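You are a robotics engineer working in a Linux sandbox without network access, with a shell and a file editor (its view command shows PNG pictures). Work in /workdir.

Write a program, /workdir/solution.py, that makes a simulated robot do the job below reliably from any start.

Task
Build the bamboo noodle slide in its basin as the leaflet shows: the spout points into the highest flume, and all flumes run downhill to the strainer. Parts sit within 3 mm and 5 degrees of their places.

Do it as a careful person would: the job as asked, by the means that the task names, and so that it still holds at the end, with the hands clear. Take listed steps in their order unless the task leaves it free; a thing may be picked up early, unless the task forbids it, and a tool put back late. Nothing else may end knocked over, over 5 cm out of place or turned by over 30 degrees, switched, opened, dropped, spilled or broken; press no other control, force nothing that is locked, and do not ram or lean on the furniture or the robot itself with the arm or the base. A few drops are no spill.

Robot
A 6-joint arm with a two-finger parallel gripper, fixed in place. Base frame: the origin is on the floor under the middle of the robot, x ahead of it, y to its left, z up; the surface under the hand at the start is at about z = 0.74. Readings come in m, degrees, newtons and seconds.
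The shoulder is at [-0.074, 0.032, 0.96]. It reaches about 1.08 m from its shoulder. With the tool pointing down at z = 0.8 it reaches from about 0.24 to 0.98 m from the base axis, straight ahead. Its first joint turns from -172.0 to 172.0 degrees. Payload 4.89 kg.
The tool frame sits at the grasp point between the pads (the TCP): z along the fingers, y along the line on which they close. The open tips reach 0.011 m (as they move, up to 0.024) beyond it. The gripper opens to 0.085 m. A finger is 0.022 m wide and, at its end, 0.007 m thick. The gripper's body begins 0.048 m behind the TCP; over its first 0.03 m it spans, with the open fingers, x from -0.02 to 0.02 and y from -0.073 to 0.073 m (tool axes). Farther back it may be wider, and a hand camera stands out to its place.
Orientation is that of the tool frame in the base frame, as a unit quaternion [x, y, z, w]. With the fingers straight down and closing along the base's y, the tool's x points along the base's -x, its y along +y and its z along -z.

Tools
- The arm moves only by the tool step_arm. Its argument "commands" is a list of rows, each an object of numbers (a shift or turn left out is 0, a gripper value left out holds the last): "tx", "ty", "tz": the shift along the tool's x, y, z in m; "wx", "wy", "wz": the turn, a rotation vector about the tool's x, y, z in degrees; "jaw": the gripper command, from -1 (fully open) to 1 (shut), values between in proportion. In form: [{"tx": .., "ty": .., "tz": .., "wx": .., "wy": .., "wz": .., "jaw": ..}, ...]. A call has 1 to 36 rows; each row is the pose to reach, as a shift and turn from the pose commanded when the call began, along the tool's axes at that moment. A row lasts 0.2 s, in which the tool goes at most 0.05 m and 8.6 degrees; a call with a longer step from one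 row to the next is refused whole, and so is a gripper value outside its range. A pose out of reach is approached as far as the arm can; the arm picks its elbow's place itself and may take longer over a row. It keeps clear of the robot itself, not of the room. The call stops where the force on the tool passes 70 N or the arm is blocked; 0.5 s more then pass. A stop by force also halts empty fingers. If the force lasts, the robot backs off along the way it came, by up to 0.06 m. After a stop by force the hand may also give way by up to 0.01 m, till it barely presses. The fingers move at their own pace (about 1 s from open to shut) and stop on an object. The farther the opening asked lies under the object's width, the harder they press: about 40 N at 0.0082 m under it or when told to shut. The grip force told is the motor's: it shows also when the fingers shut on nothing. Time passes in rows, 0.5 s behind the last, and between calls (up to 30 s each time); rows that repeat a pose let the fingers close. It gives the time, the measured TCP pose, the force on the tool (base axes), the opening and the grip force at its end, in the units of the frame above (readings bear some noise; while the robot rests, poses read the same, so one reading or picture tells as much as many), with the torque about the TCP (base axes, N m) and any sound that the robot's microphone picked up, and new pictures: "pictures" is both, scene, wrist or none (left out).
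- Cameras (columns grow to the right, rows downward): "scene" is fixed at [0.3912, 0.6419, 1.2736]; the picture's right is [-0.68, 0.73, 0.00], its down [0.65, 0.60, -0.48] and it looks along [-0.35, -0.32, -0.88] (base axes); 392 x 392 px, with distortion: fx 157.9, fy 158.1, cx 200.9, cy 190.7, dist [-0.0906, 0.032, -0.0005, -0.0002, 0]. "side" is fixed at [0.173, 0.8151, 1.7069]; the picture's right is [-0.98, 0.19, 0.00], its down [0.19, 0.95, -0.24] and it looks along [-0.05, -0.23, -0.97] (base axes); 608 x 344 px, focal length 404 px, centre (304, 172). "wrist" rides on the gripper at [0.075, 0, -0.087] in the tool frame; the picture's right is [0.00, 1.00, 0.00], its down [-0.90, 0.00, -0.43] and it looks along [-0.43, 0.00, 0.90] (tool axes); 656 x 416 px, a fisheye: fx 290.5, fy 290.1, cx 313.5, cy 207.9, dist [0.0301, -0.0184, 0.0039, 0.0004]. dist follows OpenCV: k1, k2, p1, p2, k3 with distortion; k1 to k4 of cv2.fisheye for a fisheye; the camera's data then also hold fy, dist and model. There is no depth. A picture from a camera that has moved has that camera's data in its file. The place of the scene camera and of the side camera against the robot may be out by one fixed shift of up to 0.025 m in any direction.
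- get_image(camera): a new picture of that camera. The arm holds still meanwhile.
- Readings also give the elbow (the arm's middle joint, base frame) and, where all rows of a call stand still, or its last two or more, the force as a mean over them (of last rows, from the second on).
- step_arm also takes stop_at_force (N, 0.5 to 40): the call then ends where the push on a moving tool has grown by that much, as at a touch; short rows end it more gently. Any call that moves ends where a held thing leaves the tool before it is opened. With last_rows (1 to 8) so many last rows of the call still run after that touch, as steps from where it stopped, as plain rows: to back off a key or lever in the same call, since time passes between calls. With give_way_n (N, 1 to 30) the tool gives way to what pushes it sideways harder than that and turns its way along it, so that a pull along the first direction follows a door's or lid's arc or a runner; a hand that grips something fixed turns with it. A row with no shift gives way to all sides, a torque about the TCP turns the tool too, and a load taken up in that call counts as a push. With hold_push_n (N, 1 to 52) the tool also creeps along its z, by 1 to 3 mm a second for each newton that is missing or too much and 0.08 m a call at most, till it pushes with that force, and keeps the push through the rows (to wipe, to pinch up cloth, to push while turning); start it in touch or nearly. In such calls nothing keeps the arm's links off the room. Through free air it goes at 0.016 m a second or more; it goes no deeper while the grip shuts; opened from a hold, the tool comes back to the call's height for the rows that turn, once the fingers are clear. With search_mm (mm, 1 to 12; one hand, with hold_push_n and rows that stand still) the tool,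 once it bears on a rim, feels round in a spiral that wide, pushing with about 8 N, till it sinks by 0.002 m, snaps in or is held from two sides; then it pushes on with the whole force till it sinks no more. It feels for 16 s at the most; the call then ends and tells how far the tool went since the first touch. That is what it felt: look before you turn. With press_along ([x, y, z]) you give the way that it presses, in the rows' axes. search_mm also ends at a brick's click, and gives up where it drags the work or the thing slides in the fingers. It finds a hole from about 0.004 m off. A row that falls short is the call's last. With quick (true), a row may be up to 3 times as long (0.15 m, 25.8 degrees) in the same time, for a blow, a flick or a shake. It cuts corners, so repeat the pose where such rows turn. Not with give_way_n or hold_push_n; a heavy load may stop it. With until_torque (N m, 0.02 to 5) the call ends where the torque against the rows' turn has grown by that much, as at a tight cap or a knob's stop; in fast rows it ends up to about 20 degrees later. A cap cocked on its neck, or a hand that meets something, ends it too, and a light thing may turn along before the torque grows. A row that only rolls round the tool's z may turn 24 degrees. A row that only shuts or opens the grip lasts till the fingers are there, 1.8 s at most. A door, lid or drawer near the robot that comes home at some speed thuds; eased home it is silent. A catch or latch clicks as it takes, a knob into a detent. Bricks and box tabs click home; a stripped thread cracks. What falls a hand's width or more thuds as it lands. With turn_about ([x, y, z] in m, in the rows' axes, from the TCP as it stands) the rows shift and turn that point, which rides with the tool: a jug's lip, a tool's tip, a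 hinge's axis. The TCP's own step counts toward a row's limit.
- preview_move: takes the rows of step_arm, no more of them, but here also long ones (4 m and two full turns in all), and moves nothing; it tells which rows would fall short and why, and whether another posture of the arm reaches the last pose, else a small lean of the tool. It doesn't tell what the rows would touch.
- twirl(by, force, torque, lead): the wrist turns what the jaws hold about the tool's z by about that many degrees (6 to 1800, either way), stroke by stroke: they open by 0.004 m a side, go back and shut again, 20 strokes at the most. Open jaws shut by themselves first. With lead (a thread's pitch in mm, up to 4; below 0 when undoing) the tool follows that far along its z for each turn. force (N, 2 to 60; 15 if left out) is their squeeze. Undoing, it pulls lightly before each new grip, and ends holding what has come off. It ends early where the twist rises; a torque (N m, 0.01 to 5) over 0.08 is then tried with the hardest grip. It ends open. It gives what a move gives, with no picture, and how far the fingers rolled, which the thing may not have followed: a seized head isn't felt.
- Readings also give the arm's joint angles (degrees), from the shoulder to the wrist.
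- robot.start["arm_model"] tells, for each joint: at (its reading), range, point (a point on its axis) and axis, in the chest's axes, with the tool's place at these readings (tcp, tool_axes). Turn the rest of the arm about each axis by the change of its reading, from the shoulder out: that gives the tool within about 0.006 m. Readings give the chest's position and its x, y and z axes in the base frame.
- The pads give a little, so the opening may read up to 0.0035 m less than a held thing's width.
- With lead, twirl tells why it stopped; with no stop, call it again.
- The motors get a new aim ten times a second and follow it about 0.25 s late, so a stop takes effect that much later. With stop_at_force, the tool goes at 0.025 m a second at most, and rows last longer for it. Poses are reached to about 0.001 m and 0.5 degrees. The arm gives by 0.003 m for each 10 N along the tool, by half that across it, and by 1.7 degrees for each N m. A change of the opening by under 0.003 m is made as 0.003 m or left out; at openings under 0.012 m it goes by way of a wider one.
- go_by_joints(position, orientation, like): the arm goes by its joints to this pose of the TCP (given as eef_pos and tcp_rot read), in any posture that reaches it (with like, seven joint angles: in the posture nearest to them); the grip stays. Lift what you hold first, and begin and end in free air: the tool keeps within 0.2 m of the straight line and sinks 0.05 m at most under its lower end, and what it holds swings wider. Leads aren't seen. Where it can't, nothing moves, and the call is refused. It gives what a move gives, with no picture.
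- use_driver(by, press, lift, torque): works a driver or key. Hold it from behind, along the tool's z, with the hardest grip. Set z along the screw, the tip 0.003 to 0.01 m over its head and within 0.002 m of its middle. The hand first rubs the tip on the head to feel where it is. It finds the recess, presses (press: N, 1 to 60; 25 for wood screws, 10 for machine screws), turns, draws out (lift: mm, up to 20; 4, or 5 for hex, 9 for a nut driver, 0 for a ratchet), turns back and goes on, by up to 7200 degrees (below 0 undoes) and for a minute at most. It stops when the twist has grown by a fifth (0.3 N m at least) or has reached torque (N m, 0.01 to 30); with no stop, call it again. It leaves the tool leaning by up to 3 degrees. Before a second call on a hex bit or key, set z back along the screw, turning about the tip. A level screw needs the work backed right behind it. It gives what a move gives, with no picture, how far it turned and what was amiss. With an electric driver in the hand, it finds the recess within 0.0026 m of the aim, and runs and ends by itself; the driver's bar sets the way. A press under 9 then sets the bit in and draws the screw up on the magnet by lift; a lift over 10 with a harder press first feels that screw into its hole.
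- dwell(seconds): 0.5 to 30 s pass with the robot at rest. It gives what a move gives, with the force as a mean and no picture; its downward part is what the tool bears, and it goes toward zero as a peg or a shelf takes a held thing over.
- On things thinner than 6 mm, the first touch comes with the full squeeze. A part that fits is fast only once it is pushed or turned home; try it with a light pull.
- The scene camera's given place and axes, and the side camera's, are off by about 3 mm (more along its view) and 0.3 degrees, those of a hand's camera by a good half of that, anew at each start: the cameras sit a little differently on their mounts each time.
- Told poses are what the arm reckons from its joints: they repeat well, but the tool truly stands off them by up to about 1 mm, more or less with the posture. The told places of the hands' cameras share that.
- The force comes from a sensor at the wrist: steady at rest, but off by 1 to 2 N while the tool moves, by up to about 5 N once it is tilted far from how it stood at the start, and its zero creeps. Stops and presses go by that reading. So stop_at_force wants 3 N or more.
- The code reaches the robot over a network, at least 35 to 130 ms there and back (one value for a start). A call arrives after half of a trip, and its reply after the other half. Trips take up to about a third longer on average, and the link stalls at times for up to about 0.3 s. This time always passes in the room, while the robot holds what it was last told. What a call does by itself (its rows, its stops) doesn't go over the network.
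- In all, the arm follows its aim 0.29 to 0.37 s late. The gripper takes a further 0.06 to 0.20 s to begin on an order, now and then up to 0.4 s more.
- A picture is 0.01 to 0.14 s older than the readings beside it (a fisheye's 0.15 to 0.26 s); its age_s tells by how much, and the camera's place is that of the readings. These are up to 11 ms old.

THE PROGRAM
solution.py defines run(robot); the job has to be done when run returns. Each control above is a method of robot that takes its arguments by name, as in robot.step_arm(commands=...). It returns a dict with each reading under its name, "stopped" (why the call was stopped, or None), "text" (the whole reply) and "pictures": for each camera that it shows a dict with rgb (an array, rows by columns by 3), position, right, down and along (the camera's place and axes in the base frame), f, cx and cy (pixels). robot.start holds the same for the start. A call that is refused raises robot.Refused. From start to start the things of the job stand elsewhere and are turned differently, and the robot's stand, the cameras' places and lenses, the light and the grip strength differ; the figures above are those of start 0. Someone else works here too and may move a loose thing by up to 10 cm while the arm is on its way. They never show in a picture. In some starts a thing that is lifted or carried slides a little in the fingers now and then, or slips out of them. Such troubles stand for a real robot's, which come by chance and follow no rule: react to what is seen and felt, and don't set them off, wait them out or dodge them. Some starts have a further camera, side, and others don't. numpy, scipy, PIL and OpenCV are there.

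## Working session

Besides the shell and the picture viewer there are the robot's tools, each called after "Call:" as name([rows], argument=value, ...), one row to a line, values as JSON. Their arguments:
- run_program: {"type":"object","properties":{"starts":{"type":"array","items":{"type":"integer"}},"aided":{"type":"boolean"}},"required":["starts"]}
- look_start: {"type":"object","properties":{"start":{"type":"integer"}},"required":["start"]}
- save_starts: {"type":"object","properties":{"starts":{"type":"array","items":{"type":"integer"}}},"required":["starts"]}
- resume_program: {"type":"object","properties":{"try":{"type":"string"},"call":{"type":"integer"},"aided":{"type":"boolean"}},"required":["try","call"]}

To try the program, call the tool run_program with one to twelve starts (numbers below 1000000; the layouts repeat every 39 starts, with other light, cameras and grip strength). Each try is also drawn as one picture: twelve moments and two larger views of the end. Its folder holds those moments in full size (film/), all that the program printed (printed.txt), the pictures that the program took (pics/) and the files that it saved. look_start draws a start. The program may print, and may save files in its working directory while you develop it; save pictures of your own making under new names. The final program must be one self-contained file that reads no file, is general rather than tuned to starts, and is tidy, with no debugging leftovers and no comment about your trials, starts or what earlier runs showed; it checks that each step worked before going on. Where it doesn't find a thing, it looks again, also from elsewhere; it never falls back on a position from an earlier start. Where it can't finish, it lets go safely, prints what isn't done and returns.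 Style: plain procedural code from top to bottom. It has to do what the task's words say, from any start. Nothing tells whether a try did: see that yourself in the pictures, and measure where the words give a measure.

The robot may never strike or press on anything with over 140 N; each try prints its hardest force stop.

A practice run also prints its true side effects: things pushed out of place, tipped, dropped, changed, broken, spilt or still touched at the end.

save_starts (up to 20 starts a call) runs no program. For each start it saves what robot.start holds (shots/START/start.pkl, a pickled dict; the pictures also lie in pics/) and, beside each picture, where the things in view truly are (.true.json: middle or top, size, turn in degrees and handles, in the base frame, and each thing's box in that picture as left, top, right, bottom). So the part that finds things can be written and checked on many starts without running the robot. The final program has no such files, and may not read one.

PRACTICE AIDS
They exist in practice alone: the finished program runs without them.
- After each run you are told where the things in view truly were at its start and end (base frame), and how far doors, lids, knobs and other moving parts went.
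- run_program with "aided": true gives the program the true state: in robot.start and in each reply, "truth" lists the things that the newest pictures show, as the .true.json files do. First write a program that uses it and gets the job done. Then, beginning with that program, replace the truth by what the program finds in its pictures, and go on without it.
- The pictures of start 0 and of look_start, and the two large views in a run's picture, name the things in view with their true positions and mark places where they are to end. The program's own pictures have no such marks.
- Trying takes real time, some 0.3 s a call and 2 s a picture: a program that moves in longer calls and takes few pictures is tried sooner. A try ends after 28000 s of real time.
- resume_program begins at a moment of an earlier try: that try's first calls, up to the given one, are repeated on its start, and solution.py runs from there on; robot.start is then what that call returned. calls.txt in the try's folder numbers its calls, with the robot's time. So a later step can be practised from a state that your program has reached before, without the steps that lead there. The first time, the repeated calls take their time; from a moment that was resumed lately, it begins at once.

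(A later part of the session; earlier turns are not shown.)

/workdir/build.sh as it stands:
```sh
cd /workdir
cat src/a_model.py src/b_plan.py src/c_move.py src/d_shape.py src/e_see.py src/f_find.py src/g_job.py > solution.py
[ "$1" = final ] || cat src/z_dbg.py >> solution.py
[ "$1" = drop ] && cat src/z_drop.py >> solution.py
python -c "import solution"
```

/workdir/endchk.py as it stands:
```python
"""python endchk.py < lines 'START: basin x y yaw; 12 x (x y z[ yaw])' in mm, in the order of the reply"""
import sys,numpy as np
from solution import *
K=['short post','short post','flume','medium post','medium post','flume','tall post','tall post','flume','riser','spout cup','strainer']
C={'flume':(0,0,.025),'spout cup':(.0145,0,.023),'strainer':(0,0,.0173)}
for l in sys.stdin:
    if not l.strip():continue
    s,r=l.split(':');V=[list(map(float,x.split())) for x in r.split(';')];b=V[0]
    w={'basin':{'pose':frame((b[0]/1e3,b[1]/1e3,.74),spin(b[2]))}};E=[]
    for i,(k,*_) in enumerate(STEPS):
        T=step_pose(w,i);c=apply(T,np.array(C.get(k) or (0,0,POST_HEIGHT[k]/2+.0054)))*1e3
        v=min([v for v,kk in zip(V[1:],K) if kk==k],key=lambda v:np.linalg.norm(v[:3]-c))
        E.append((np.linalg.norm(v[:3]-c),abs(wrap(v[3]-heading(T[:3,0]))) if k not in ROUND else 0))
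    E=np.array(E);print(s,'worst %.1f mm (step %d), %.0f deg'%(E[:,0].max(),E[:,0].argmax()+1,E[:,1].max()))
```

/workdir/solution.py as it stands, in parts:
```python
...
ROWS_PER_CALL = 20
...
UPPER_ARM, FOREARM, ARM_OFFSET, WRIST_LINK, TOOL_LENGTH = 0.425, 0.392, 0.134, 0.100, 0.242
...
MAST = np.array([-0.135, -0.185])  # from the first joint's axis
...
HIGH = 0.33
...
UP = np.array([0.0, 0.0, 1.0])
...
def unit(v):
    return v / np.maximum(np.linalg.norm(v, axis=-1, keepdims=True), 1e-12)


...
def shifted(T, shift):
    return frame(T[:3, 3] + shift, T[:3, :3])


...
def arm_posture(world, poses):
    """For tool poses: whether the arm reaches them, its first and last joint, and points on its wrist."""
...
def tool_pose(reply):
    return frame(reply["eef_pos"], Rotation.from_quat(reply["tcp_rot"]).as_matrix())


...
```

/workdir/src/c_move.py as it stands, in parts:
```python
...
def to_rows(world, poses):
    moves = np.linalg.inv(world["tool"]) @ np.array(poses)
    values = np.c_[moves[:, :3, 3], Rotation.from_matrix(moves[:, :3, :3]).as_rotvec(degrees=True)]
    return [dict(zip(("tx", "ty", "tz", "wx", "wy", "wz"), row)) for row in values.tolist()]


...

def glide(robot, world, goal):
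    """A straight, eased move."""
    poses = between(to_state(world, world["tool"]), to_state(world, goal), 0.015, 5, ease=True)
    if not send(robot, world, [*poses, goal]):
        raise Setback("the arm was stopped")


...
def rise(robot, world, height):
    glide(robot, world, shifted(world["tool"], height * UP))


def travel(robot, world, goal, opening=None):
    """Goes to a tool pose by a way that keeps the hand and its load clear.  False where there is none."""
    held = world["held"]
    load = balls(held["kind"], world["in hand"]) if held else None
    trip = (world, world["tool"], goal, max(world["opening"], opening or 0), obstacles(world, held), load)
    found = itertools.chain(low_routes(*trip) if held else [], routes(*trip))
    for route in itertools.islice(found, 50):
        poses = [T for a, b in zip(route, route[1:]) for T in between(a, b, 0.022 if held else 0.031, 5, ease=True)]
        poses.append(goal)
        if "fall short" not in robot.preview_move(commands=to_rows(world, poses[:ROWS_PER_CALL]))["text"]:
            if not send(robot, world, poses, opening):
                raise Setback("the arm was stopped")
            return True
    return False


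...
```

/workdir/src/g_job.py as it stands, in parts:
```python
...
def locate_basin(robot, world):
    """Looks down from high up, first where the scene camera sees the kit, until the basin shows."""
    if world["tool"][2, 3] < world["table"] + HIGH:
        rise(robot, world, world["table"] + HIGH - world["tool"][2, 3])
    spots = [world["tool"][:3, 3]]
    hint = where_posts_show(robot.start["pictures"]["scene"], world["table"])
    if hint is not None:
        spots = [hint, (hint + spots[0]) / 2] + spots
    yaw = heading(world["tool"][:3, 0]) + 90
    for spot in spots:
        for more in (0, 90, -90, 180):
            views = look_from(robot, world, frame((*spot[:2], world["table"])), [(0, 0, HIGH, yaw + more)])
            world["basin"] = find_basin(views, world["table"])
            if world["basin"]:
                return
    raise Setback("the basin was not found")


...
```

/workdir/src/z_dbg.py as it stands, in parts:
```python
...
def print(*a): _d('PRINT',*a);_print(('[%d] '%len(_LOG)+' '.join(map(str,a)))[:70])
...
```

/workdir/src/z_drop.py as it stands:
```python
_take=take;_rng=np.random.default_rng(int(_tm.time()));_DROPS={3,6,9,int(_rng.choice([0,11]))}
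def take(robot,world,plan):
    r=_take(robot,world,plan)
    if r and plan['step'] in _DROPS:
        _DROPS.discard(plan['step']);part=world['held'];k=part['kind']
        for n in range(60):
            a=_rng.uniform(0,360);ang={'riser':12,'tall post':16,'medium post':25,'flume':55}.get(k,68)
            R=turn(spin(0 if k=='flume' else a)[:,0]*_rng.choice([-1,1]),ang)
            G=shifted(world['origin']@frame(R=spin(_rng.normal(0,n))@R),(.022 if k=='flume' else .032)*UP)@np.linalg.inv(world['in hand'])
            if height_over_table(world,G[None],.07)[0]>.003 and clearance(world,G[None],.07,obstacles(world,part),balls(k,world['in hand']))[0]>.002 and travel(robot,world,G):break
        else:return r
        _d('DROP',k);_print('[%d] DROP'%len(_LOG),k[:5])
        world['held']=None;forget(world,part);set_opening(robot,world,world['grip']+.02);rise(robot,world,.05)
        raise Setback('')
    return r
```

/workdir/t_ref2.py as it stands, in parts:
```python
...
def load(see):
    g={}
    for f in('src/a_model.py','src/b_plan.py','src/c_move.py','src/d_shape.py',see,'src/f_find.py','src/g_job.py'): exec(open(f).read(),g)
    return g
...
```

```bash
cd /workdir && python - <<'E'
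import pickle
L=pickle.load(open('runs/034_start2016/log.pkl','rb'))
for o in L[1:3]:print(o['tag']);print(o['text'],o['stopped']);print()
E
cat runs/034_start2016/dbg.txt | cut -c1-250
python - <<'E'
import pickle,glob,numpy as np,collections
R=[];M=collections.Counter()
for f in sorted(glob.glob('/workdir/runs/*/dbg.txt')):
    for l in open(f):
        if 'out of reach' in l or 'stopped in row' in l or 'fall short' in l or 'itself' in l:
            if 'feel_down' not in l:M[f.split('/')[3]]+=1
print(M)
E
```

```text
glide<rise<locate_basin
time_s: 1.5
eef_pos: [-0.2624, 0.379, 1.043]
tcp_rot: [0.001, 1.0, -0.001, 0.0]
ft_force: [0.0, -0.4, -0.2]
ft_torque: [0.06, 0.01, 0.02]
gripper_width: 0.0851
grip_force: 0.2
joint angles: [114.8, 0.1, 0.0, 104.7, 104.6, 90.0, 114.9]
elbow: [0.053, -0.0029, 1.3849]
out of reach, approached as far as the arm can: row 4 (row 4: the arm would meet the robot's body; short by 0.02 m and 0.0 degrees)
joints allow a turn about the tool's z of: [60.0, -290.0]
chest position: [-0.0001, 0.0, 0.96]
chest axes: [[1.0, 0.0, 0.0], [0.0, 1.0, 0.0], [0.0, 0.0, 1.0]] None

glide<rise<locate_basin
time_s: 2.4
eef_pos: [-0.2625, 0.379, 1.0469]
tcp_rot: [0.001, 1.0, -0.001, 0.0]
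ft_force: [0.1, -0.2, 0.3]
ft_torque: [0.05, 0.03, -0.02]
gripper_width: 0.0851
grip_force: 0.0
joint angles: [114.8, -0.1, 0.0, 104.2, 104.0, 90.0, 114.9]
elbow: [0.0539, -0.004, 1.385]
out of reach, approached as far as the arm can: row 1 (row 1: the arm would meet the robot's body; short by 0.009 m and 0.0 degrees)
joints allow a turn about the tool's z of: [60.0, -290.0]
chest position: [-0.0001, 0.0, 0.96]
chest axes: [[1.0, 0.0, 0.0], [0.0, 1.0, 0.0], [0.0, 0.0, 1.0]] None

  0 0.0  [-0.2624, 0.3787, 1.0003] F [0.0, 0.0, 0.0] w 0.0851  
  1 1.5 glide<rise<locate_basin [-0.2624, 0.379, 1.043] F [0.0, -0.4, -0.2] w 0.0851 ['out of reach, approached as far as the arm can: row 4 (row 4: the arm '] 
PRINT Setback: the arm was stopped.
  2 2.4 glide<rise<locate_basin [-0.2625, 0.379, 1.0469] F [0.1, -0.2, 0.3] w 0.0851 ['out of reach, approached as far as the arm can: row 1 (row 1: the arm '] 
PRINT Setback: the arm was stopped.
  3 3.2 glide<rise<locate_basin [-0.2624, 0.379, 1.0514] F [0.6, -0.3, 0.0] w 0.0851 ['out of reach, approached as far as the arm can: row 1 (row 1: the arm '] 
PRINT Setback: the arm was stopped.
  4 4.0 glide<rise<locate_basin [-0.2624, 0.3788, 1.0565] F [0.1, 0.0, 0.4] w 0.0851 ['out of reach, approached as far as the arm can: row 1 (row 1: the arm '] 
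PRINT Setback: the arm was stopped.
  5 4.9 glide<rise<locate_basin [-0.2624, 0.3788, 1.0574] F [0.4, -0.1, 0.0] w 0.0851 ['out of reach, approached as far as the arm can: row 1 (row 1: the arm '] 
PRINT Setback: the arm was stopped.
  6 5.8 glide<rise<locate_basin [-0.2624, 0.3789, 1.0574] F [0.8, -0.4, 0.0] w 0.0851 ['out of reach, approached as far as the arm can: row 1 (row 1: the arm '] 
PRINT Setback: the arm was stopped.
PRINT Not done: step 1 (strainer), step 2 (short post), step 3 (short post), step 4 (flume), step 5 (medium post), step 6 (medium post), step 7 (flume), step 8 (tall post), step 9 (tall post), step 10 (flume), step 11 (riser), step 12 (spout cup)
cpu 0
Counter({'008_start14': 11, '008_start7': 11, '008_start9': 11, '008_start1': 10, '008_start11': 10, '008_start13': 8, '008_start4': 8, '024_start123': 7, '034_start2016': 6, '008_start3': 4, '020_start43': 3, '011_start10': 1, '014_start2': 1, '014_start22': 1, '014_start6': 1, '022_start101': 1, '022_start95': 1, '029_start1018': 1})
```

```bash
cd /workdir && cat > t_mast.py <<'E'
import pickle,glob,numpy as np,re
from solution import *
ok=[];bad=[]
for f in sorted(glob.glob('runs/*/log.pkl')):
    try:L=pickle.load(open(f,'rb'))
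    except Exception as e:continue
    for i,o in enumerate(L):
        j=o.get('joint angles')
        if j is None:continue
        m=[l for l in o['text'].split('\n') if 'out of reach' in l]
        (bad if m else ok).append((f.split('/')[1],i,j,o['eef_pos'],o.get('tag',''),m[0][50:170] if m else ''))
pickle.dump((ok,bad),open('/tmp/mast.pkl','wb'))
for b in bad:
    if int(b[0][:3])>8:print(b)
E
python t_mast.py; cat t_self4.py | head -40
```

```text
[0] ('024_start123', 186, [-25.3, 5.2, 0.0, 152.0, 73.6, 45.8, 4.2], [
[0] ('024_start123', 187, [-24.9, 5.3, 0.0, 151.7, 73.2, 45.6, 4.0], [
[0] ('024_start123', 188, [-24.9, 5.3, 0.0, 151.7, 73.2, 45.6, 4.0], [
[0] ('024_start123', 189, [-24.9, 5.3, 0.0, 151.7, 73.2, 45.6, 4.0], [
[0] ('024_start123', 190, [-24.9, 5.3, 0.0, 151.7, 73.2, 45.6, 4.0], [
[0] ('024_start123', 191, [-24.9, 5.3, 0.0, 151.7, 73.2, 45.6, 4.0], [
[0] ('034_start2016', 1, [114.8, 0.1, 0.0, 104.7, 104.6, 90.0, 114.9],
[0] ('034_start2016', 2, [114.8, -0.1, 0.0, 104.2, 104.0, 90.0, 114.9]
[0] ('034_start2016', 3, [114.8, -0.2, 0.0, 103.7, 103.4, 90.0, 114.9]
[0] ('034_start2016', 4, [114.8, -0.4, 0.0, 103.1, 102.6, 90.0, 114.9]
[0] ('034_start2016', 5, [114.8, -0.4, 0.0, 103.0, 102.5, 90.0, 114.9]
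[0] ('034_start2016', 6, [114.8, -0.4, 0.0, 103.0, 102.5, 90.0, 114.9]
import pickle,numpy as np,glob,collections
import solution as S
rows=pickle.load(open('v/rows.pkl','rb'))
c=collections.Counter()
for bad,T,f,l,j,sh,y in rows:
    g=S.arm_posture({'shoulder':sh},T[None])[0][0]
    rad=np.hypot(*(T[:2,3]-sh[:2]))
    c[(y[:8] if bad else 'ok',bool(g),rad>.3)]+=1
for k in sorted(c):print(k,c[k])
for r in sorted(glob.glob('runs/024_*')):
    L=pickle.load(open(r+'/log.pkl','rb'));sh=np.add(L[0]['chest position'],L[0]['arm_model']['point'][0])
    g=S.arm_posture({'shoulder':sh},np.array([S.tool_pose(e) for e in L]))[0]
    print(r[-8:],np.flatnonzero(~g))
```

```bash
cd /workdir && sh build.sh final && python - <<'E'
import pickle,numpy as np
from solution import *
ok,bad=pickle.load(open('/tmp/mast.pkl','rb'))
def mg(j):
    f,l=np.radians(j[0]),np.radians(j[1]);out=np.array([np.cos(f),np.sin(f)]);side=np.array([-out[1],out[0]])
    a,s=out@MAST,side@MAST
    return np.hypot(max(min(UPPER_ARM*np.sin(l),0)-a,0),s-np.clip(s,0,.14))
seen=set()
for b in bad:
    if (b[0],round(b[2][0]/3)) in seen:continue
    seen.add((b[0],round(b[2][0]/3)));print(b[0],b[1],b[2][:2],b[2][3:],'gap %.3f'%mg(b[2]),b[4][:25],b[5][:70])
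print()
G=np.array([(mg(o[2]),*o[2][:2]) for o in ok])
for lo in range(40,135,5):
    S=G[(G[:,1]>=lo)&(G[:,1]<lo+5)]
    if len(S):print(lo,len(S),'min gap %.3f'%S[:,0].min(),S[S[:,0].argmin(),1:],'min lift',S[:,2].min())
E
grep -n "out of reach\|stopped in row" runs/0{22,29,20}_*/dbg.txt | grep -v feel_down | cut -c1-260
```

```text
005_start0 2 [48.7, -16.6] [116.2, 99.6, 90.3, -15.3] gap 0.109 survey z1.06 w 13 (row 13: the arm would meet the robot's body; short by 0.01 m and
024_start123 186 [-25.3, 5.2] [152.0, 73.6, 45.8, 4.2] gap 0.229 travel<take<transfer w 3 (row 3: the arm would meet the robot's body; short by 0.034 m and 
034_start2016 1 [114.8, 0.1] [104.7, 104.6, 90.0, 114.9] gap 0.127 glide<rise<locate_basin w 4 (row 4: the arm would meet the robot's body; short by 0.02 m and 0

40 1406 min gap 0.117 [ 42.2 -16. ] min lift -16.0
45 2263 min gap 0.117 [ 45.1 -15.6] min lift -15.6
50 2545 min gap 0.115 [ 53.3 -15.5] min lift -15.5
55 4101 min gap 0.117 [ 59.7 -15.1] min lift -15.1
60 4004 min gap 0.116 [ 62.8 -15. ] min lift -15.0
65 3976 min gap 0.119 [ 67.3 -14.1] min lift -14.1
70 2584 min gap 0.125 [ 71.7 -12.6] min lift -12.6
75 1685 min gap 0.125 [ 77.  -11.6] min lift -11.6
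80 1112 min gap 0.140 [82.7 -8.2] min lift -8.2
85 283 min gap 0.158 [86.1 -4.8] min lift -4.8
90 28 min gap 0.142 [92.  -5.1] min lift -5.1
95 53 min gap 0.161 [97. -1.] min lift -1.0
100 31 min gap 0.149 [104.9  50.9] min lift 6.8
105 29 min gap 0.137 [109.9  18.4] min lift 4.5
110 9 min gap 0.127 [114.8   1.9] min lift 1.9
runs/022_start101/dbg.txt:320:189 453.2 travel<carry<transfer [0.3341, 0.4474, 0.9889] F [-0.3, 0.1, -0.8] w 0.0 ['stopped in row 6: the held thing left the tool; the commanded pose is '] stopped in row 6: the held thing left the tool; the commanded pose is no
runs/022_start95/dbg.txt:325:185 434.6 travel<carry<transfer [0.1702, 0.4083, 1.0042] F [0.7, -0.1, -0.2] w 0.0 ['stopped in row 6: the held thing left the tool; the commanded pose is '] stopped in row 6: the held thing left the tool; the commanded pose is now
runs/029_start1018/dbg.txt:442:235 524.8 travel<carry<transfer [0.0961, 0.725, 0.8249] F [-0.3, -1.3, 0.3] w 0.0003 ['stopped in row 5: the held thing left the tool; the commanded pose is '] stopped in row 5: the held thing left the tool; the commanded pose is
runs/020_start43/dbg.txt:215:124 304.6 travel<carry<transfer [0.2697, 0.4075, 0.8594] F [-0.3, 0.6, -2.6] w 0.0 ['stopped in row 7: the held thing left the tool; the commanded pose is '] stopped in row 7: the held thing left the tool; the commanded pose is now
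runs/020_start43/dbg.txt:252:144 361.5 travel<carry<transfer [0.1996, 0.3604, 0.9347] F [0.2, -0.4, -0.1] w 0.0099 ['stopped in row 5: the held thing left the tool; the commanded pose is '] stopped in row 5: the held thing left the tool; the commanded pose is 
runs/020_start43/dbg.txt:472:274 639.6 travel<carry<transfer [0.0223, 0.7006, 0.9001] F [0.0, 0.0, -0.1] w 0.0167 ['stopped in row 6: the held thing left the tool; the commanded pose is '] stopped in row 6: the held thing left the tool; the commanded pose is n
```

```bash
cd /workdir && python - <<'E'
import re
p='src/c_move.py';s=open(p).read()
s=s.replace('''def glide(robot, world, goal):
''','''def in_reach(robot, world, poses):
    return "fall short" not in robot.preview_move(commands=to_rows(world, poses[:ROWS_PER_CALL]))["text"]


def glide(robot, world, goal):
''')
s=s.replace('''def travel(robot, world, goal, opening=None):
''','''def go_high(robot, world):
    """Takes the hand above everything: straight up, and also outward where the arm would else meet the robot."""
    up = max(world["table"] + HIGH - world["tool"][2, 3], 0) * UP
    outward = unit((world["tool"][:3, 3] - world["shoulder"]) * (1, 1, 0))
    for distance in np.arange(0, 0.13, 0.02):
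        goal = shifted(world["tool"], up + distance * outward)
        if arm_posture(world, goal[None])[0][0] and in_reach(robot, world, [goal, shifted(goal, -0.01 * outward)]):
            glide(robot, world, goal)
            return


def travel(robot, world, goal, opening=None):
''')
s=s.replace('''        if "fall short" not in robot.preview_move(commands=to_rows(world, poses[:ROWS_PER_CALL]))["text"]:
            if not send''','''        if in_reach(robot, world, poses):
            if not send''')
open(p,'w').write(s)
p='src/g_job.py';s=open(p).read()
s=s.replace('''    if world["tool"][2, 3] < world["table"] + HIGH:
        rise(robot, world, world["table"] + HIGH - world["tool"][2, 3])
''','''    go_high(robot, world)
''')
open(p,'w').write(s)
E
sh build.sh final; diff sol_032.py.txt solution.py
```

```text
619a620,623
> def in_reach(robot, world, poses):
>     return "fall short" not in robot.preview_move(commands=to_rows(world, poses[:ROWS_PER_CALL]))["text"]
> 
> 
636a641,651
> def go_high(robot, world):
>     """Takes the hand above everything: straight up, and also outward where the arm would else meet the robot."""
>     up = max(world["table"] + HIGH - world["tool"][2, 3], 0) * UP
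>     outward = unit((world["tool"][:3, 3] - world["shoulder"]) * (1, 1, 0))
>     for distance in np.arange(0, 0.13, 0.02):
>         goal = shifted(world["tool"], up + distance * outward)
>         if arm_posture(world, goal[None])[0][0] and in_reach(robot, world, [goal, shifted(goal, -0.01 * outward)]):
>             glide(robot, world, goal)
>             return
> 
> 
646c661
<         if "fall short" not in robot.preview_move(commands=to_rows(world, poses[:ROWS_PER_CALL]))["text"]:
---
>         if in_reach(robot, world, poses):
1233,1234c1248
<     if world["tool"][2, 3] < world["table"] + HIGH:
<         rise(robot, world, world["table"] + HIGH - world["tool"][2, 3])
---
>     go_high(robot, world)
```

Call:
save_starts(starts=[3003,3009,3011,3016,3019,3021,3024,3025,3026,3027,3030,3035,3037,3048,3050,3060,3063,3065,3069,3076])

```text
shots/3003: start.pkl, pics/000_scene.true.json, pics/000_wrist.true.json, pics/000_side.true.json
shots/3009: start.pkl, pics/000_scene.true.json, pics/000_wrist.true.json, pics/000_side.true.json
shots/3011: start.pkl, pics/000_scene.true.json, pics/000_wrist.true.json, pics/000_side.true.json
shots/3016: start.pkl, pics/000_scene.true.json, pics/000_wrist.true.json, pics/000_side.true.json
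shots/3019: start.pkl, pics/000_scene.true.json, pics/000_wrist.true.json, pics/000_side.true.json
shots/3021: start.pkl, pics/000_scene.true.json, pics/000_wrist.true.json, pics/000_side.true.json
shots/3024: start.pkl, pics/000_scene.true.json, pics/000_wrist.true.json, pics/000_side.true.json
shots/3025: start.pkl, pics/000_scene.true.json, pics/000_wrist.true.json, pics/000_side.true.json
shots/3026: start.pkl, pics/000_scene.true.json, pics/000_wrist.true.json, pics/000_side.true.json
shots/3027: start.pkl, pics/000_scene.true.json, pics/000_wrist.true.json, pics/000_side.true.json
shots/3030: start.pkl, pics/000_scene.true.json, pics/000_wrist.true.json, pics/000_side.true.json
shots/3035: start.pkl, pics/000_scene.true.json, pics/000_wrist.true.json, pics/000_side.true.json
shots/3037: start.pkl, pics/000_scene.true.json, pics/000_wrist.true.json, pics/000_side.true.json
shots/3048: start.pkl, pics/000_scene.true.json, pics/000_wrist.true.json, pics/000_side.true.json
shots/3050: start.pkl, pics/000_scene.true.json, pics/000_wrist.true.json, pics/000_side.true.json
shots/3060: start.pkl, pics/000_scene.true.json, pics/000_wrist.true.json, pics/000_side.true.json
shots/3063: start.pkl, pics/000_scene.true.json, pics/000_wrist.true.json, pics/000_side.true.json
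shots/3065: start.pkl, pics/000_scene.true.json, pics/000_wrist.true.json, pics/000_side.true.json
shots/3069: start.pkl, pics/000_scene.true.json, pics/000_wrist.true.json, pics/000_side.true.json
shots/3076: start.pkl, pics/000_scene.true.json, pics/000_wrist.true.json, pics/000_side.true.json
```

Call:
save_starts(starts=[3087,3089,3099,3102,3104,3108,3115,3126,3128,3138,3141,3143,3147,3154,3165,3167,3177,3180,3186,3193])

```text
shots/3087: start.pkl, pics/000_scene.true.json, pics/000_wrist.true.json, pics/000_side.true.json
shots/3089: start.pkl, pics/000_scene.true.json, pics/000_wrist.true.json, pics/000_side.true.json
shots/3099: start.pkl, pics/000_scene.true.json, pics/000_wrist.true.json, pics/000_side.true.json
shots/3102: start.pkl, pics/000_scene.true.json, pics/000_wrist.true.json, pics/000_side.true.json
shots/3104: start.pkl, pics/000_scene.true.json, pics/000_wrist.true.json, pics/000_side.true.json
shots/3108: start.pkl, pics/000_scene.true.json, pics/000_wrist.true.json, pics/000_side.true.json
shots/3115: start.pkl, pics/000_scene.true.json, pics/000_wrist.true.json, pics/000_side.true.json
shots/3126: start.pkl, pics/000_scene.true.json, pics/000_wrist.true.json, pics/000_side.true.json
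shots/3128: start.pkl, pics/000_scene.true.json, pics/000_wrist.true.json, pics/000_side.true.json
shots/3138: start.pkl, pics/000_scene.true.json, pics/000_wrist.true.json, pics/000_side.true.json
shots/3141: start.pkl, pics/000_scene.true.json, pics/000_wrist.true.json, pics/000_side.true.json
shots/3143: start.pkl, pics/000_scene.true.json, pics/000_wrist.true.json, pics/000_side.true.json
shots/3147: start.pkl, pics/000_scene.true.json, pics/000_wrist.true.json, pics/000_side.true.json
shots/3154: start.pkl, pics/000_scene.true.json, pics/000_wrist.true.json, pics/000_side.true.json
shots/3165: start.pkl, pics/000_scene.true.json, pics/000_wrist.true.json, pics/000_side.true.json
shots/3167: start.pkl, pics/000_scene.true.json, pics/000_wrist.true.json, pics/000_side.true.json
shots/3177: start.pkl, pics/000_scene.true.json, pics/000_wrist.true.json, pics/000_side.true.json
shots/3180: start.pkl, pics/000_scene.true.json, pics/000_wrist.true.json, pics/000_side.true.json
shots/3186: start.pkl, pics/000_scene.true.json, pics/000_wrist.true.json, pics/000_side.true.json
shots/3193: start.pkl, pics/000_scene.true.json, pics/000_wrist.true.json, pics/000_side.true.json
```

```bash
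cd /workdir && python endchk.py <<'E'
2013: 285 550 -90;216 472 767;217 552 767;298 462 843 180;338 461 788;259 462 788;216 512 801 90;347 503 809;348 583 809;347 543 885 -91;348 644 837;348 629 939 -91;223 609 765
2014: 202 620 -91;134 623 767;133 543 767;214 532 843 179;175 532 788;255 531 788;133 583 801 90;263 573 809;264 653 809;263 613 885 -91;265 713 837;264 699 939 -91;141 680 765
2015: 483 299 -135;380 292 767;436 349 767;430 228 843 135;402 255 788;458 199 788;408 321 801 45;494 223 809;551 280 809;522 251 885 -135;594 323 837;583 312 939 -135;481 385 765
2017: 334 561 -90;266 564 767;266 484 767;347 473 843 180;387 473 788;308 473 788;265 524 801 90;396 515 809;396 595 809;396 554 885 -91;396 655 837;397 641 939 -91;272 621 765
2018: 483 319 -139;380 320 767;440 372 767;426 252 843 131;453 221 788;400 281 788;410 346 801 41;489 243 809;550 295 809;520 268 885 -139;596 334 837;585 324 939 -140;488 405 765
2019: 289 558 -87;220 556 767;224 476 767;223 516 801 93;347 472 788;267 469 788;307 471 843 -177;349 595 809;352 514 809;351 554 885 -87;346 655 837;346 640 939 -87;223 614 765
2020: 489 286 -133;441 334 767;386 276 767;440 212 843 137;468 185 788;410 240 788;413 305 801 47;503 210 809;558 269 809;530 239 885 -133;599 313 837;589 302 939 -133;484 372 765
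2021: 280 553 -90;212 475 767;212 555 767;211 515 801 90;334 465 788;253 465 788;293 465 843 -180;341 507 809;342 587 809;341 547 885 -90;341 648 837;341 634 939 -90;217 612 765
2022: 196 634 -94;128 640 767;123 560 767;203 546 843 176;164 548 788;244 543 788;125 600 801 87;259 664 809;254 584 809;257 624 885 -94;263 725 837;263 710 939 -93;137 698 765
2023: 274 618 -89;206 539 767;205 619 767;206 580 801 91;329 531 788;249 530 788;289 530 843 -180;335 653 809;336 573 809;336 613 885 -89;334 714 837;334 700 939 -89;211 677 765
2024: 229 604 -88;165 523 767;161 603 767;246 516 843 -178;287 518 788;207 515 788;162 563 801 93;293 560 809;289 640 809;290 600 885 -88;287 701 837;287 686 939 -88;164 661 765
E
cat runs/032_start2014/calls.txt | wc -l; ls runs/032_start2014/pics | wc -l; cat pics.py; cat rep.py | head -50
```

```text
2013 worst 1.8 mm (step 12), 1 deg
2014 worst 1.5 mm (step 12), 1 deg
2015 worst 1.3 mm (step 7), 0 deg
2017 worst 1.4 mm (step 4), 1 deg
2018 worst 1.3 mm (step 7), 1 deg
2019 worst 1.9 mm (step 8), 0 deg
2020 worst 0.8 mm (step 2), 0 deg
2021 worst 1.1 mm (step 12), 0 deg
2022 worst 1.6 mm (step 11), 1 deg
2023 worst 1.4 mm (step 2), 1 deg
2024 worst 1.5 mm (step 2), 1 deg
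336
202
"""python pics.py RUN i,j,k cols scale"""
import sys,cv2,numpy as np
from PIL import Image,ImageDraw
ids=sys.argv[2].split(',');c=int(sys.argv[3]);s=float(sys.argv[4]);W,H=int(656*s),int(416*s)
im=Image.new('RGB',(W*c,H*((len(ids)+c-1)//c)))
for n,i in enumerate(ids):
    p=Image.open(f'runs/{sys.argv[1]}/pics/{int(i):03d}_wrist.png').convert('RGB').resize((W,H));ImageDraw.Draw(p).text((3,3),i,fill='red');im.paste(p,(n%c*W,n//c*H))
im.save('v/s.png')
import json,sys,pickle,glob,copy,time
from PIL import Image
for f in('a_model','b_plan','c_move','d_shape','e_see','f_find','g_job'): exec(open(f'src/{f}.py').read())
def reply(run,i,width=.085):
    p=json.load(open(f'runs/{run}/pics/{i:03d}_wrist.json'));p['rgb']=np.array(Image.open(f'runs/{run}/pics/{i:03d}_wrist.png').convert('RGB'))
    C=np.column_stack([p['right'],p['down'],p['along']]);M=np.column_stack([(0,1,0),unit(np.array((-.903,0,-.43))),unit(np.array((-.43,0,.903)))])
    R=Rotation.from_matrix(C@M.T)
    return {'pictures':{'wrist':p},'eef_pos':np.array(p['position'])-R.apply(CAMERA),'tcp_rot':R.as_quat(),'gripper_width':width}
def fresh():return {"table":.74,"shoulder":np.array([.06,0,.96]),"mount":np.eye(4),"basin":None,"leaflet":None,"kit area":None,"parts":[],"held":None,"unsure":True}
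def kinds(w,views,p):
    return {k[:4]:'%5d %.2f %.2f s%5d'%(*j,j[0]*(j[1]-.5)*(1+j[2])) for k in POST_HEIGHT for j in [judge(views,{**p,'kind':k},things_but(w,p))]}
def logviews(run,idx,wi=None):
    L=pickle.load(open(f'runs/{run}/log.pkl','rb'));w=copy.deepcopy(next(o['world'] for o in L[wi or idx[-1]:] if 'world' in o));V=[]
    for i in idx:
        o=dict(L[i]);o['pictures']={'wrist':{**o['pictures']['wrist'],'rgb':cv2.imdecode(o['pictures']['wrist']['rgb'],1)}};v=make_view(o,w['mount']);v['rgb']=o['pictures']['wrist']['rgb'];V.append(v)
    return L,w,V
def true_pose(L,name,idx):
    t=[t for i in idx for t in L[i].get('truth') or [] if name in t['name']][0]
    R=spin(t['yaw']);p=np.array(t['centre']);p[2]=t['foot_top_z'][0]
    return frame(p-R[:,0]*.0145*('cup' in name),R)
```

```bash
cd /workdir && python - <<'E'
import pickle,glob,numpy as np
from solution import *
R=[]
for f in sorted(glob.glob('shots/*/start.pkl'),key=lambda f:int(f.split('/')[1])):
    n=int(f.split('/')[1]);s=pickle.load(open(f,'rb'));T=tool_pose(s)
    w={"shoulder": np.add(s["chest position"], s["arm_model"]["point"][0])}
    up=max(1.07-T[2,3],0);j=s['joint angles']
    g=[bool(arm_posture(w,shifted(T,z*UP)[None])[0][0]) for z in(0,up)]
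    rgb=s['pictures']['wrist']['rgb']
    R.append((n,*s['eef_pos'],j[0],j[1],*g,(rgb[...,:2].min(2)>245).mean(),np.median(rgb)))
    if j[0]>100 or j[1]<-9 or not all(g) or j[0]<0 or R[-1][-2]>.08 or R[-1][-1]<70:print(n,n%39,np.round(s['eef_pos'],3),j[:2],g,'burnt %.2f med %d'%R[-1][-2:])
R=np.array(R);print(len(R),R.min(0).round(2),R.max(0).round(2))
E
grep -n . runs/032_start2014/calls.txt | awk '{print $2,$4}' | awk 'NR>1{d=$1-p; if(d>14)print NR,$1,d}{p=$1}'; echo; grep -n . runs/032_start2020/calls.txt | awk '{print $2,$4}' | awk 'NR>1{d=$1-p; if(d>9)print NR,$1,d}{p=$1}'; ls runs/032_start2014/pics | head -5
```

```text
8 8 [-0.22   0.476  1.027] [106.4, 8.1] [True, True] burnt 0.00 med 150
12 12 [0.415 0.468 1.041] [39.6, 12.3] [True, True] burnt 0.10 med 190
21 21 [-0.219  0.564  0.986] [104.1, 20.1] [True, True] burnt 0.00 med 145
23 23 [0.344 0.276 1.025] [24.4, -14.2] [True, True] burnt 0.00 med 159
32 32 [-0.17   0.502  1.03 ] [100.5, 8.1] [True, True] burnt 0.00 med 149
34 34 [-0.182  0.522  1.078] [101.4, 9.7] [True, True] burnt 0.01 med 160
2016 27 [-0.262  0.379  1.   ] [114.8, 1.9] [True, True] burnt 0.00 med 153
3019 16 [0.364 0.306 1.076] [27.1, -10.4] [True, True] burnt 0.02 med 187
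3021 18 [0.258 0.474 1.042] [52.2, 2.4] [True, True] burnt 0.18 med 191
3037 34 [0.16  0.406 1.034] [57.4, -11.3] [True, True] burnt 0.08 med 183
3050 8 [0.314 0.327 1.059] [33.3, -12.7] [True, True] burnt 0.00 med 133
3060 18 [-0.198  0.554  1.041] [102.3, 15.5] [True, True] burnt 0.01 med 168
3099 18 [0.384 0.282 1.071] [23.0, -10.7] [True, True] burnt 0.00 med 180
3102 21 [0.24  0.362 1.024] [44.3, -13.0] [True, True] burnt 0.00 med 138
3104 23 [-0.19   0.547  0.997] [101.7, 15.9] [True, True] burnt 0.00 med 150
3138 18 [0.495 0.256 1.036] [15.1, 1.3] [True, True] burnt 0.17 med 207
3147 27 [-0.186  0.592  0.994] [100.5, 21.2] [True, True] burnt 0.01 med 166
3167 8 [-0.173  0.516  1.015] [100.6, 10.4] [True, True] burnt 0.00 med 158
3186 27 [-0.23   0.53   1.027] [105.9, 15.0] [True, True] burnt 0.00 med 147
80 [  0.    -0.26   0.14   0.98   0.8  -14.2    1.     1.     0.   109.  ] [3.193e+03 5.600e-01 6.300e-01 1.080e+00 1.148e+02 2.120e+01 1.000e+00
 1.000e+00 1.800e-01 2.070e+02]
27 59.3 16.3
37 95.3 17.5

28 57.2 15
38 93.3 17.9
184 371.6 27.1
000_scene.json
000_scene.png
000_side.json
000_side.png
000_wrist.json
```

View /workdir/runs/032_start2014/film.png

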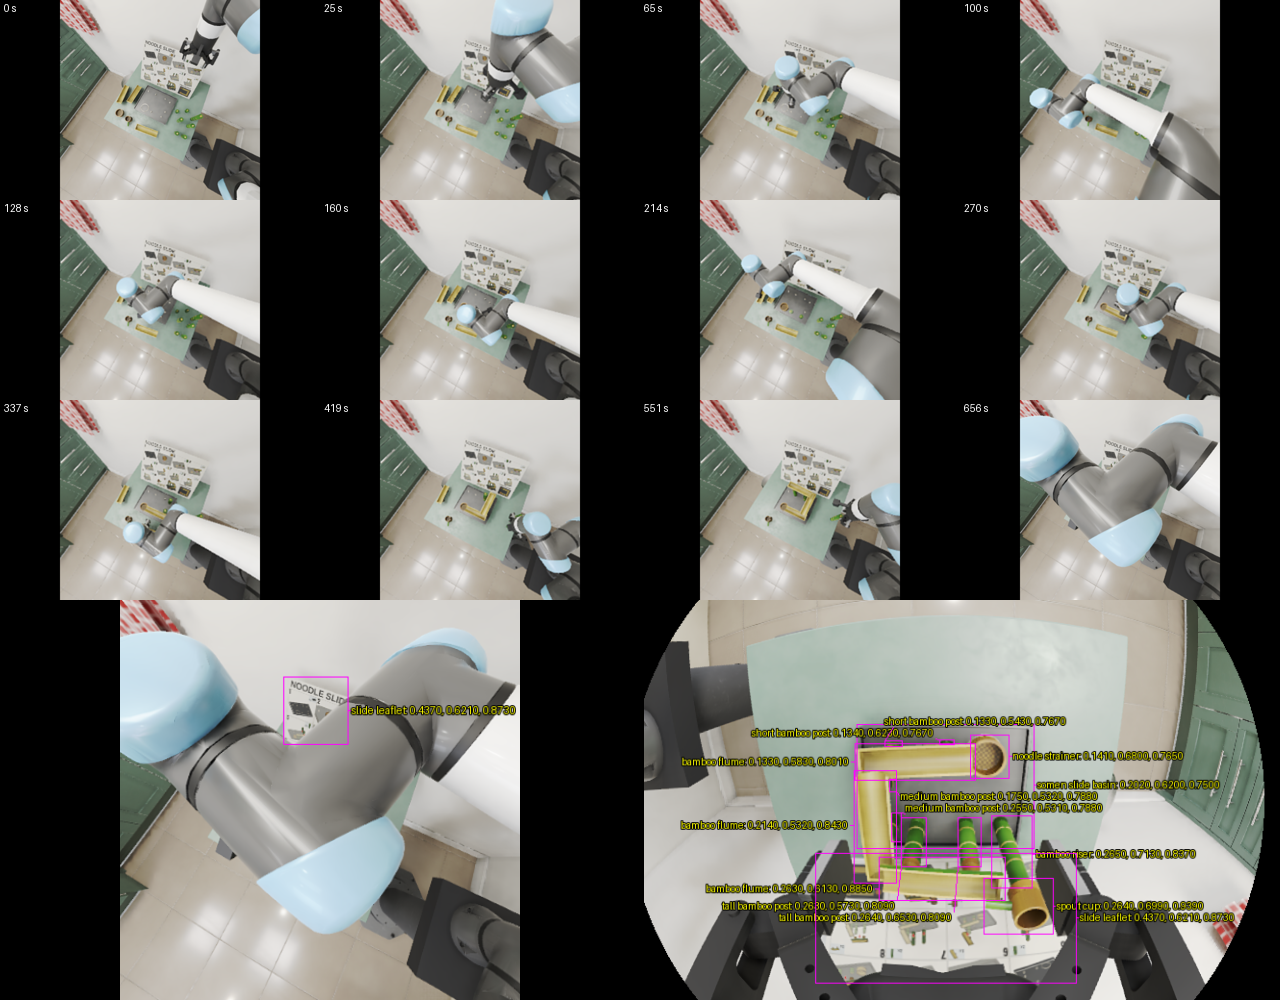

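```bash
cd /workdir && python - <<'E'
import json,glob
for f in sorted(glob.glob('runs/032_start2014/pics/*wrist.json')):
    p=json.load(open(f));print(f[-14:-11],[round(v,3) for v in p['position']],end='; ')
E
```

```text
000 [0.307, 0.494, 1.169]; 004 [0.198, 0.425, 1.156]; 007 [0.127, 0.62, 1.157]; 012 [0.277, 0.616, 1.156]; 018 [0.166, 0.45, 1.157]; 022 [0.005, 0.452, 1.157]; 026 [0.029, 0.622, 1.157]; 029 [0.01, 0.792, 1.157]; 033 [0.17, 0.79, 1.156]; 037 [0.177, 0.689, 0.997]; 041 [0.128, 0.621, 0.997]; 047 [0.201, 0.544, 0.997]; 051 [-0.022, 0.763, 0.916]; 056 [-0.022, 0.764, 0.86]; 062 [0.079, 0.638, 0.903]; 064 [0.078, 0.637, 0.883]; 068 [0.079, 0.637, 0.867]; 071 [0.079, 0.637, 0.922]; 076 [0.208, 0.402, 0.925]; 080 [0.209, 0.403, 0.87]; 086 [0.165, 0.498, 0.913]; 090 [0.174, 0.507, 0.912]; 092 [0.172, 0.508, 0.895]; 096 [0.174, 0.508, 0.878]; 099 [0.174, 0.508, 0.933]; 104 [0.265, 0.319, 0.912]; 107 [0.266, 0.321, 0.856]; 113 [0.127, 0.548, 0.899]; 116 [0.127, 0.549, 0.88]; 119 [0.127, 0.547, 0.864]; 123 [0.127, 0.547, 0.918]; 127 [0.121, 0.79, 0.931]; 131 [0.121, 0.79, 0.876]; 138 [0.133, 0.507, 0.948]; 141 [0.136, 0.526, 0.967]; 143 [0.136, 0.526, 0.948]; 146 [0.137, 0.528, 0.932]; 150 [0.137, 0.527, 0.987]; 155 [0.127, 0.462, 0.951]; 158 [0.127, 0.462, 0.896]; 164 [0.25, 0.538, 0.938]; 166 [0.248, 0.535, 0.919]; 169 [0.25, 0.535, 0.903]; 172 [0.249, 0.535, 0.958]; 177 [0.031, 0.294, 0.943]; 180 [0.031, 0.297, 0.888]; 187 [0.193, 0.49, 0.932]; 189 [0.194, 0.489, 0.911]; 192 [0.193, 0.49, 0.895]; 196 [0.193, 0.49, 0.95]; 200 [0.017, 0.514, 0.93]; 203 [0.017, 0.515, 0.876]; 210 [0.141, 0.532, 0.989]; 212 [0.14, 0.534, 0.97]; 215 [0.141, 0.534, 0.955]; 219 [0.141, 0.533, 1.01]; 223 [0.139, 0.491, 0.993]; 226 [0.138, 0.491, 0.938]; 233 [0.258, 0.648, 0.98]; 235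 [0.259, 0.647, 0.961]; 238 [0.259, 0.647, 0.946]; 242 [0.259, 0.647, 1.001]; 247 [0.206, 0.286, 0.985]; 251 [0.205, 0.288, 0.93]; 257 [0.325, 0.61, 0.972]; 259 [0.324, 0.608, 0.953]; 263 [0.324, 0.609, 0.938]; 266 [0.324, 0.609, 0.992]; 270 [0.085, 0.855, 0.932]; 273 [0.085, 0.854, 0.876]; 279 [0.166, 0.451, 1.157]; 282 [0.006, 0.453, 1.157]; 285 [0.027, 0.623, 1.158]; 288 [0.009, 0.791, 1.156]; 291 [0.171, 0.791, 1.157]; 297 [0.161, 0.888, 0.93]; 300 [0.16, 0.887, 0.876]; 307 [0.262, 0.539, 1.031]; 309 [0.265, 0.536, 1.012]; 312 [0.266, 0.539, 0.997]; 315 [0.265, 0.539, 1.052]; 320 [0.215, 0.412, 1.041]; 324 [0.217, 0.411, 0.987]; 330 [0.248, 0.786, 1.031]; 332 [0.248, 0.789, 1.011]; 335 [0.248, 0.788, 0.995]; 339 [0.248, 0.788, 1.05]; 343 [-0.015, 0.673, 0.924]; 346 [-0.014, 0.671, 0.869]; 352 [0.315, 0.655, 1.079]; 355 [0.314, 0.659, 1.06]; 358 [0.312, 0.657, 1.046]; 362 [0.316, 0.66, 1.1]; 366 [0.165, 0.449, 1.157]; 369 [0.004, 0.453, 1.157]; 372 [0.027, 0.622, 1.157]; 376 [0.011, 0.792, 1.156]; 379 [0.17, 0.79, 1.157]; 382 [0.027, 0.622, 1.157]; 
```

```bash
cd /workdir && python pics.py 032_start2014 266,270,273,288,297,300 3 0.7
```

```text
(no output)
```

View /workdir/v/s.png

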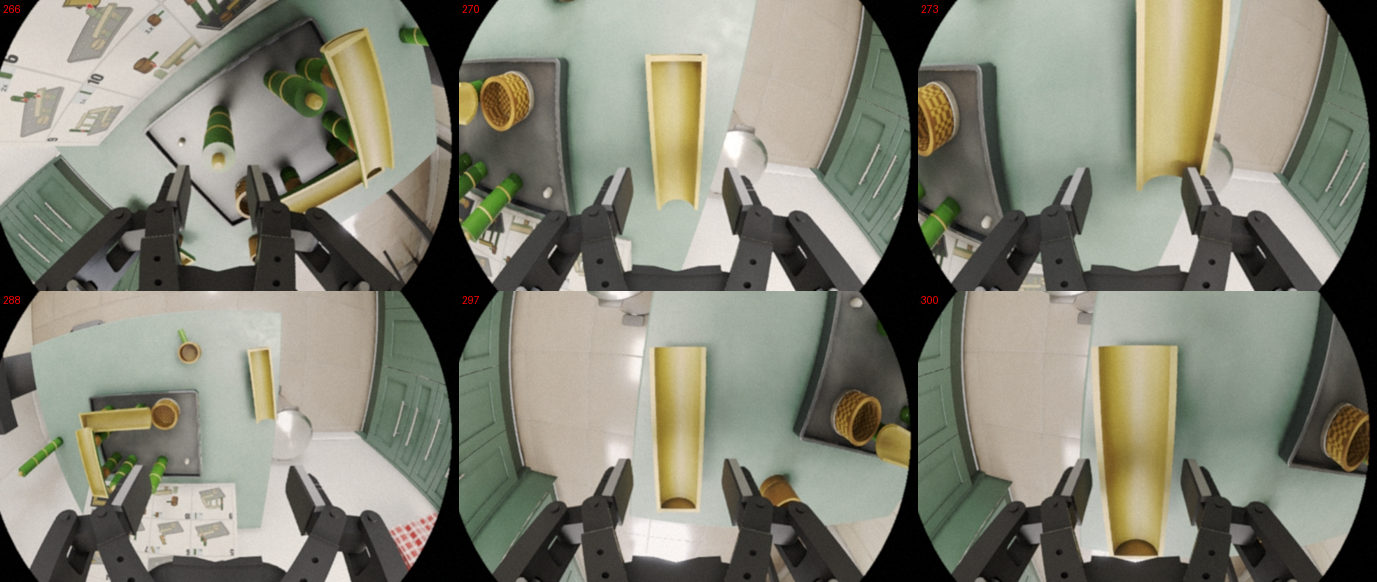

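```bash
cd /workdir && sh build.sh && echo built; cat chk.py
```

```text
built
"""python chk.py RUNPREFIX: true end errors of aided runs"""
import glob,pickle
from t_plan import *
for d in sorted(glob.glob(f'runs/{sys.argv[1]}_*'),key=lambda d:int(d.split('start')[1])):
    L=pickle.load(open(d+'/log.pkl','rb'));T=max([e['truth'] for e in L[-12:] if e.get('truth')][::-1],key=len)
    P=[{**conv(t),'tilt':t['tilt']} for t in T];w={'basin':[p for p in P if p['kind']=='basin'][0]};E=[]
    for i,(k,*_) in enumerate(STEPS):
        o,t=min([(np.linalg.inv(step_pose(w,i))@p['pose'],p['tilt']) for p in P if p['kind']==k] or [(frame((1,1,1)),0)],key=lambda x:np.linalg.norm(x[0][:3,3]))
        E.append((np.linalg.norm(o[:3,3])*1000,0 if k in ROUND else abs(heading(o[:3,0])),t))
    E=np.array(E);print(d.split('_')[1],'mm %.1f(%d) yaw %.1f(%d) tilt %.1f(%d)'%tuple(x for c in E.T for x in (c.max(),c.argmax())))
```

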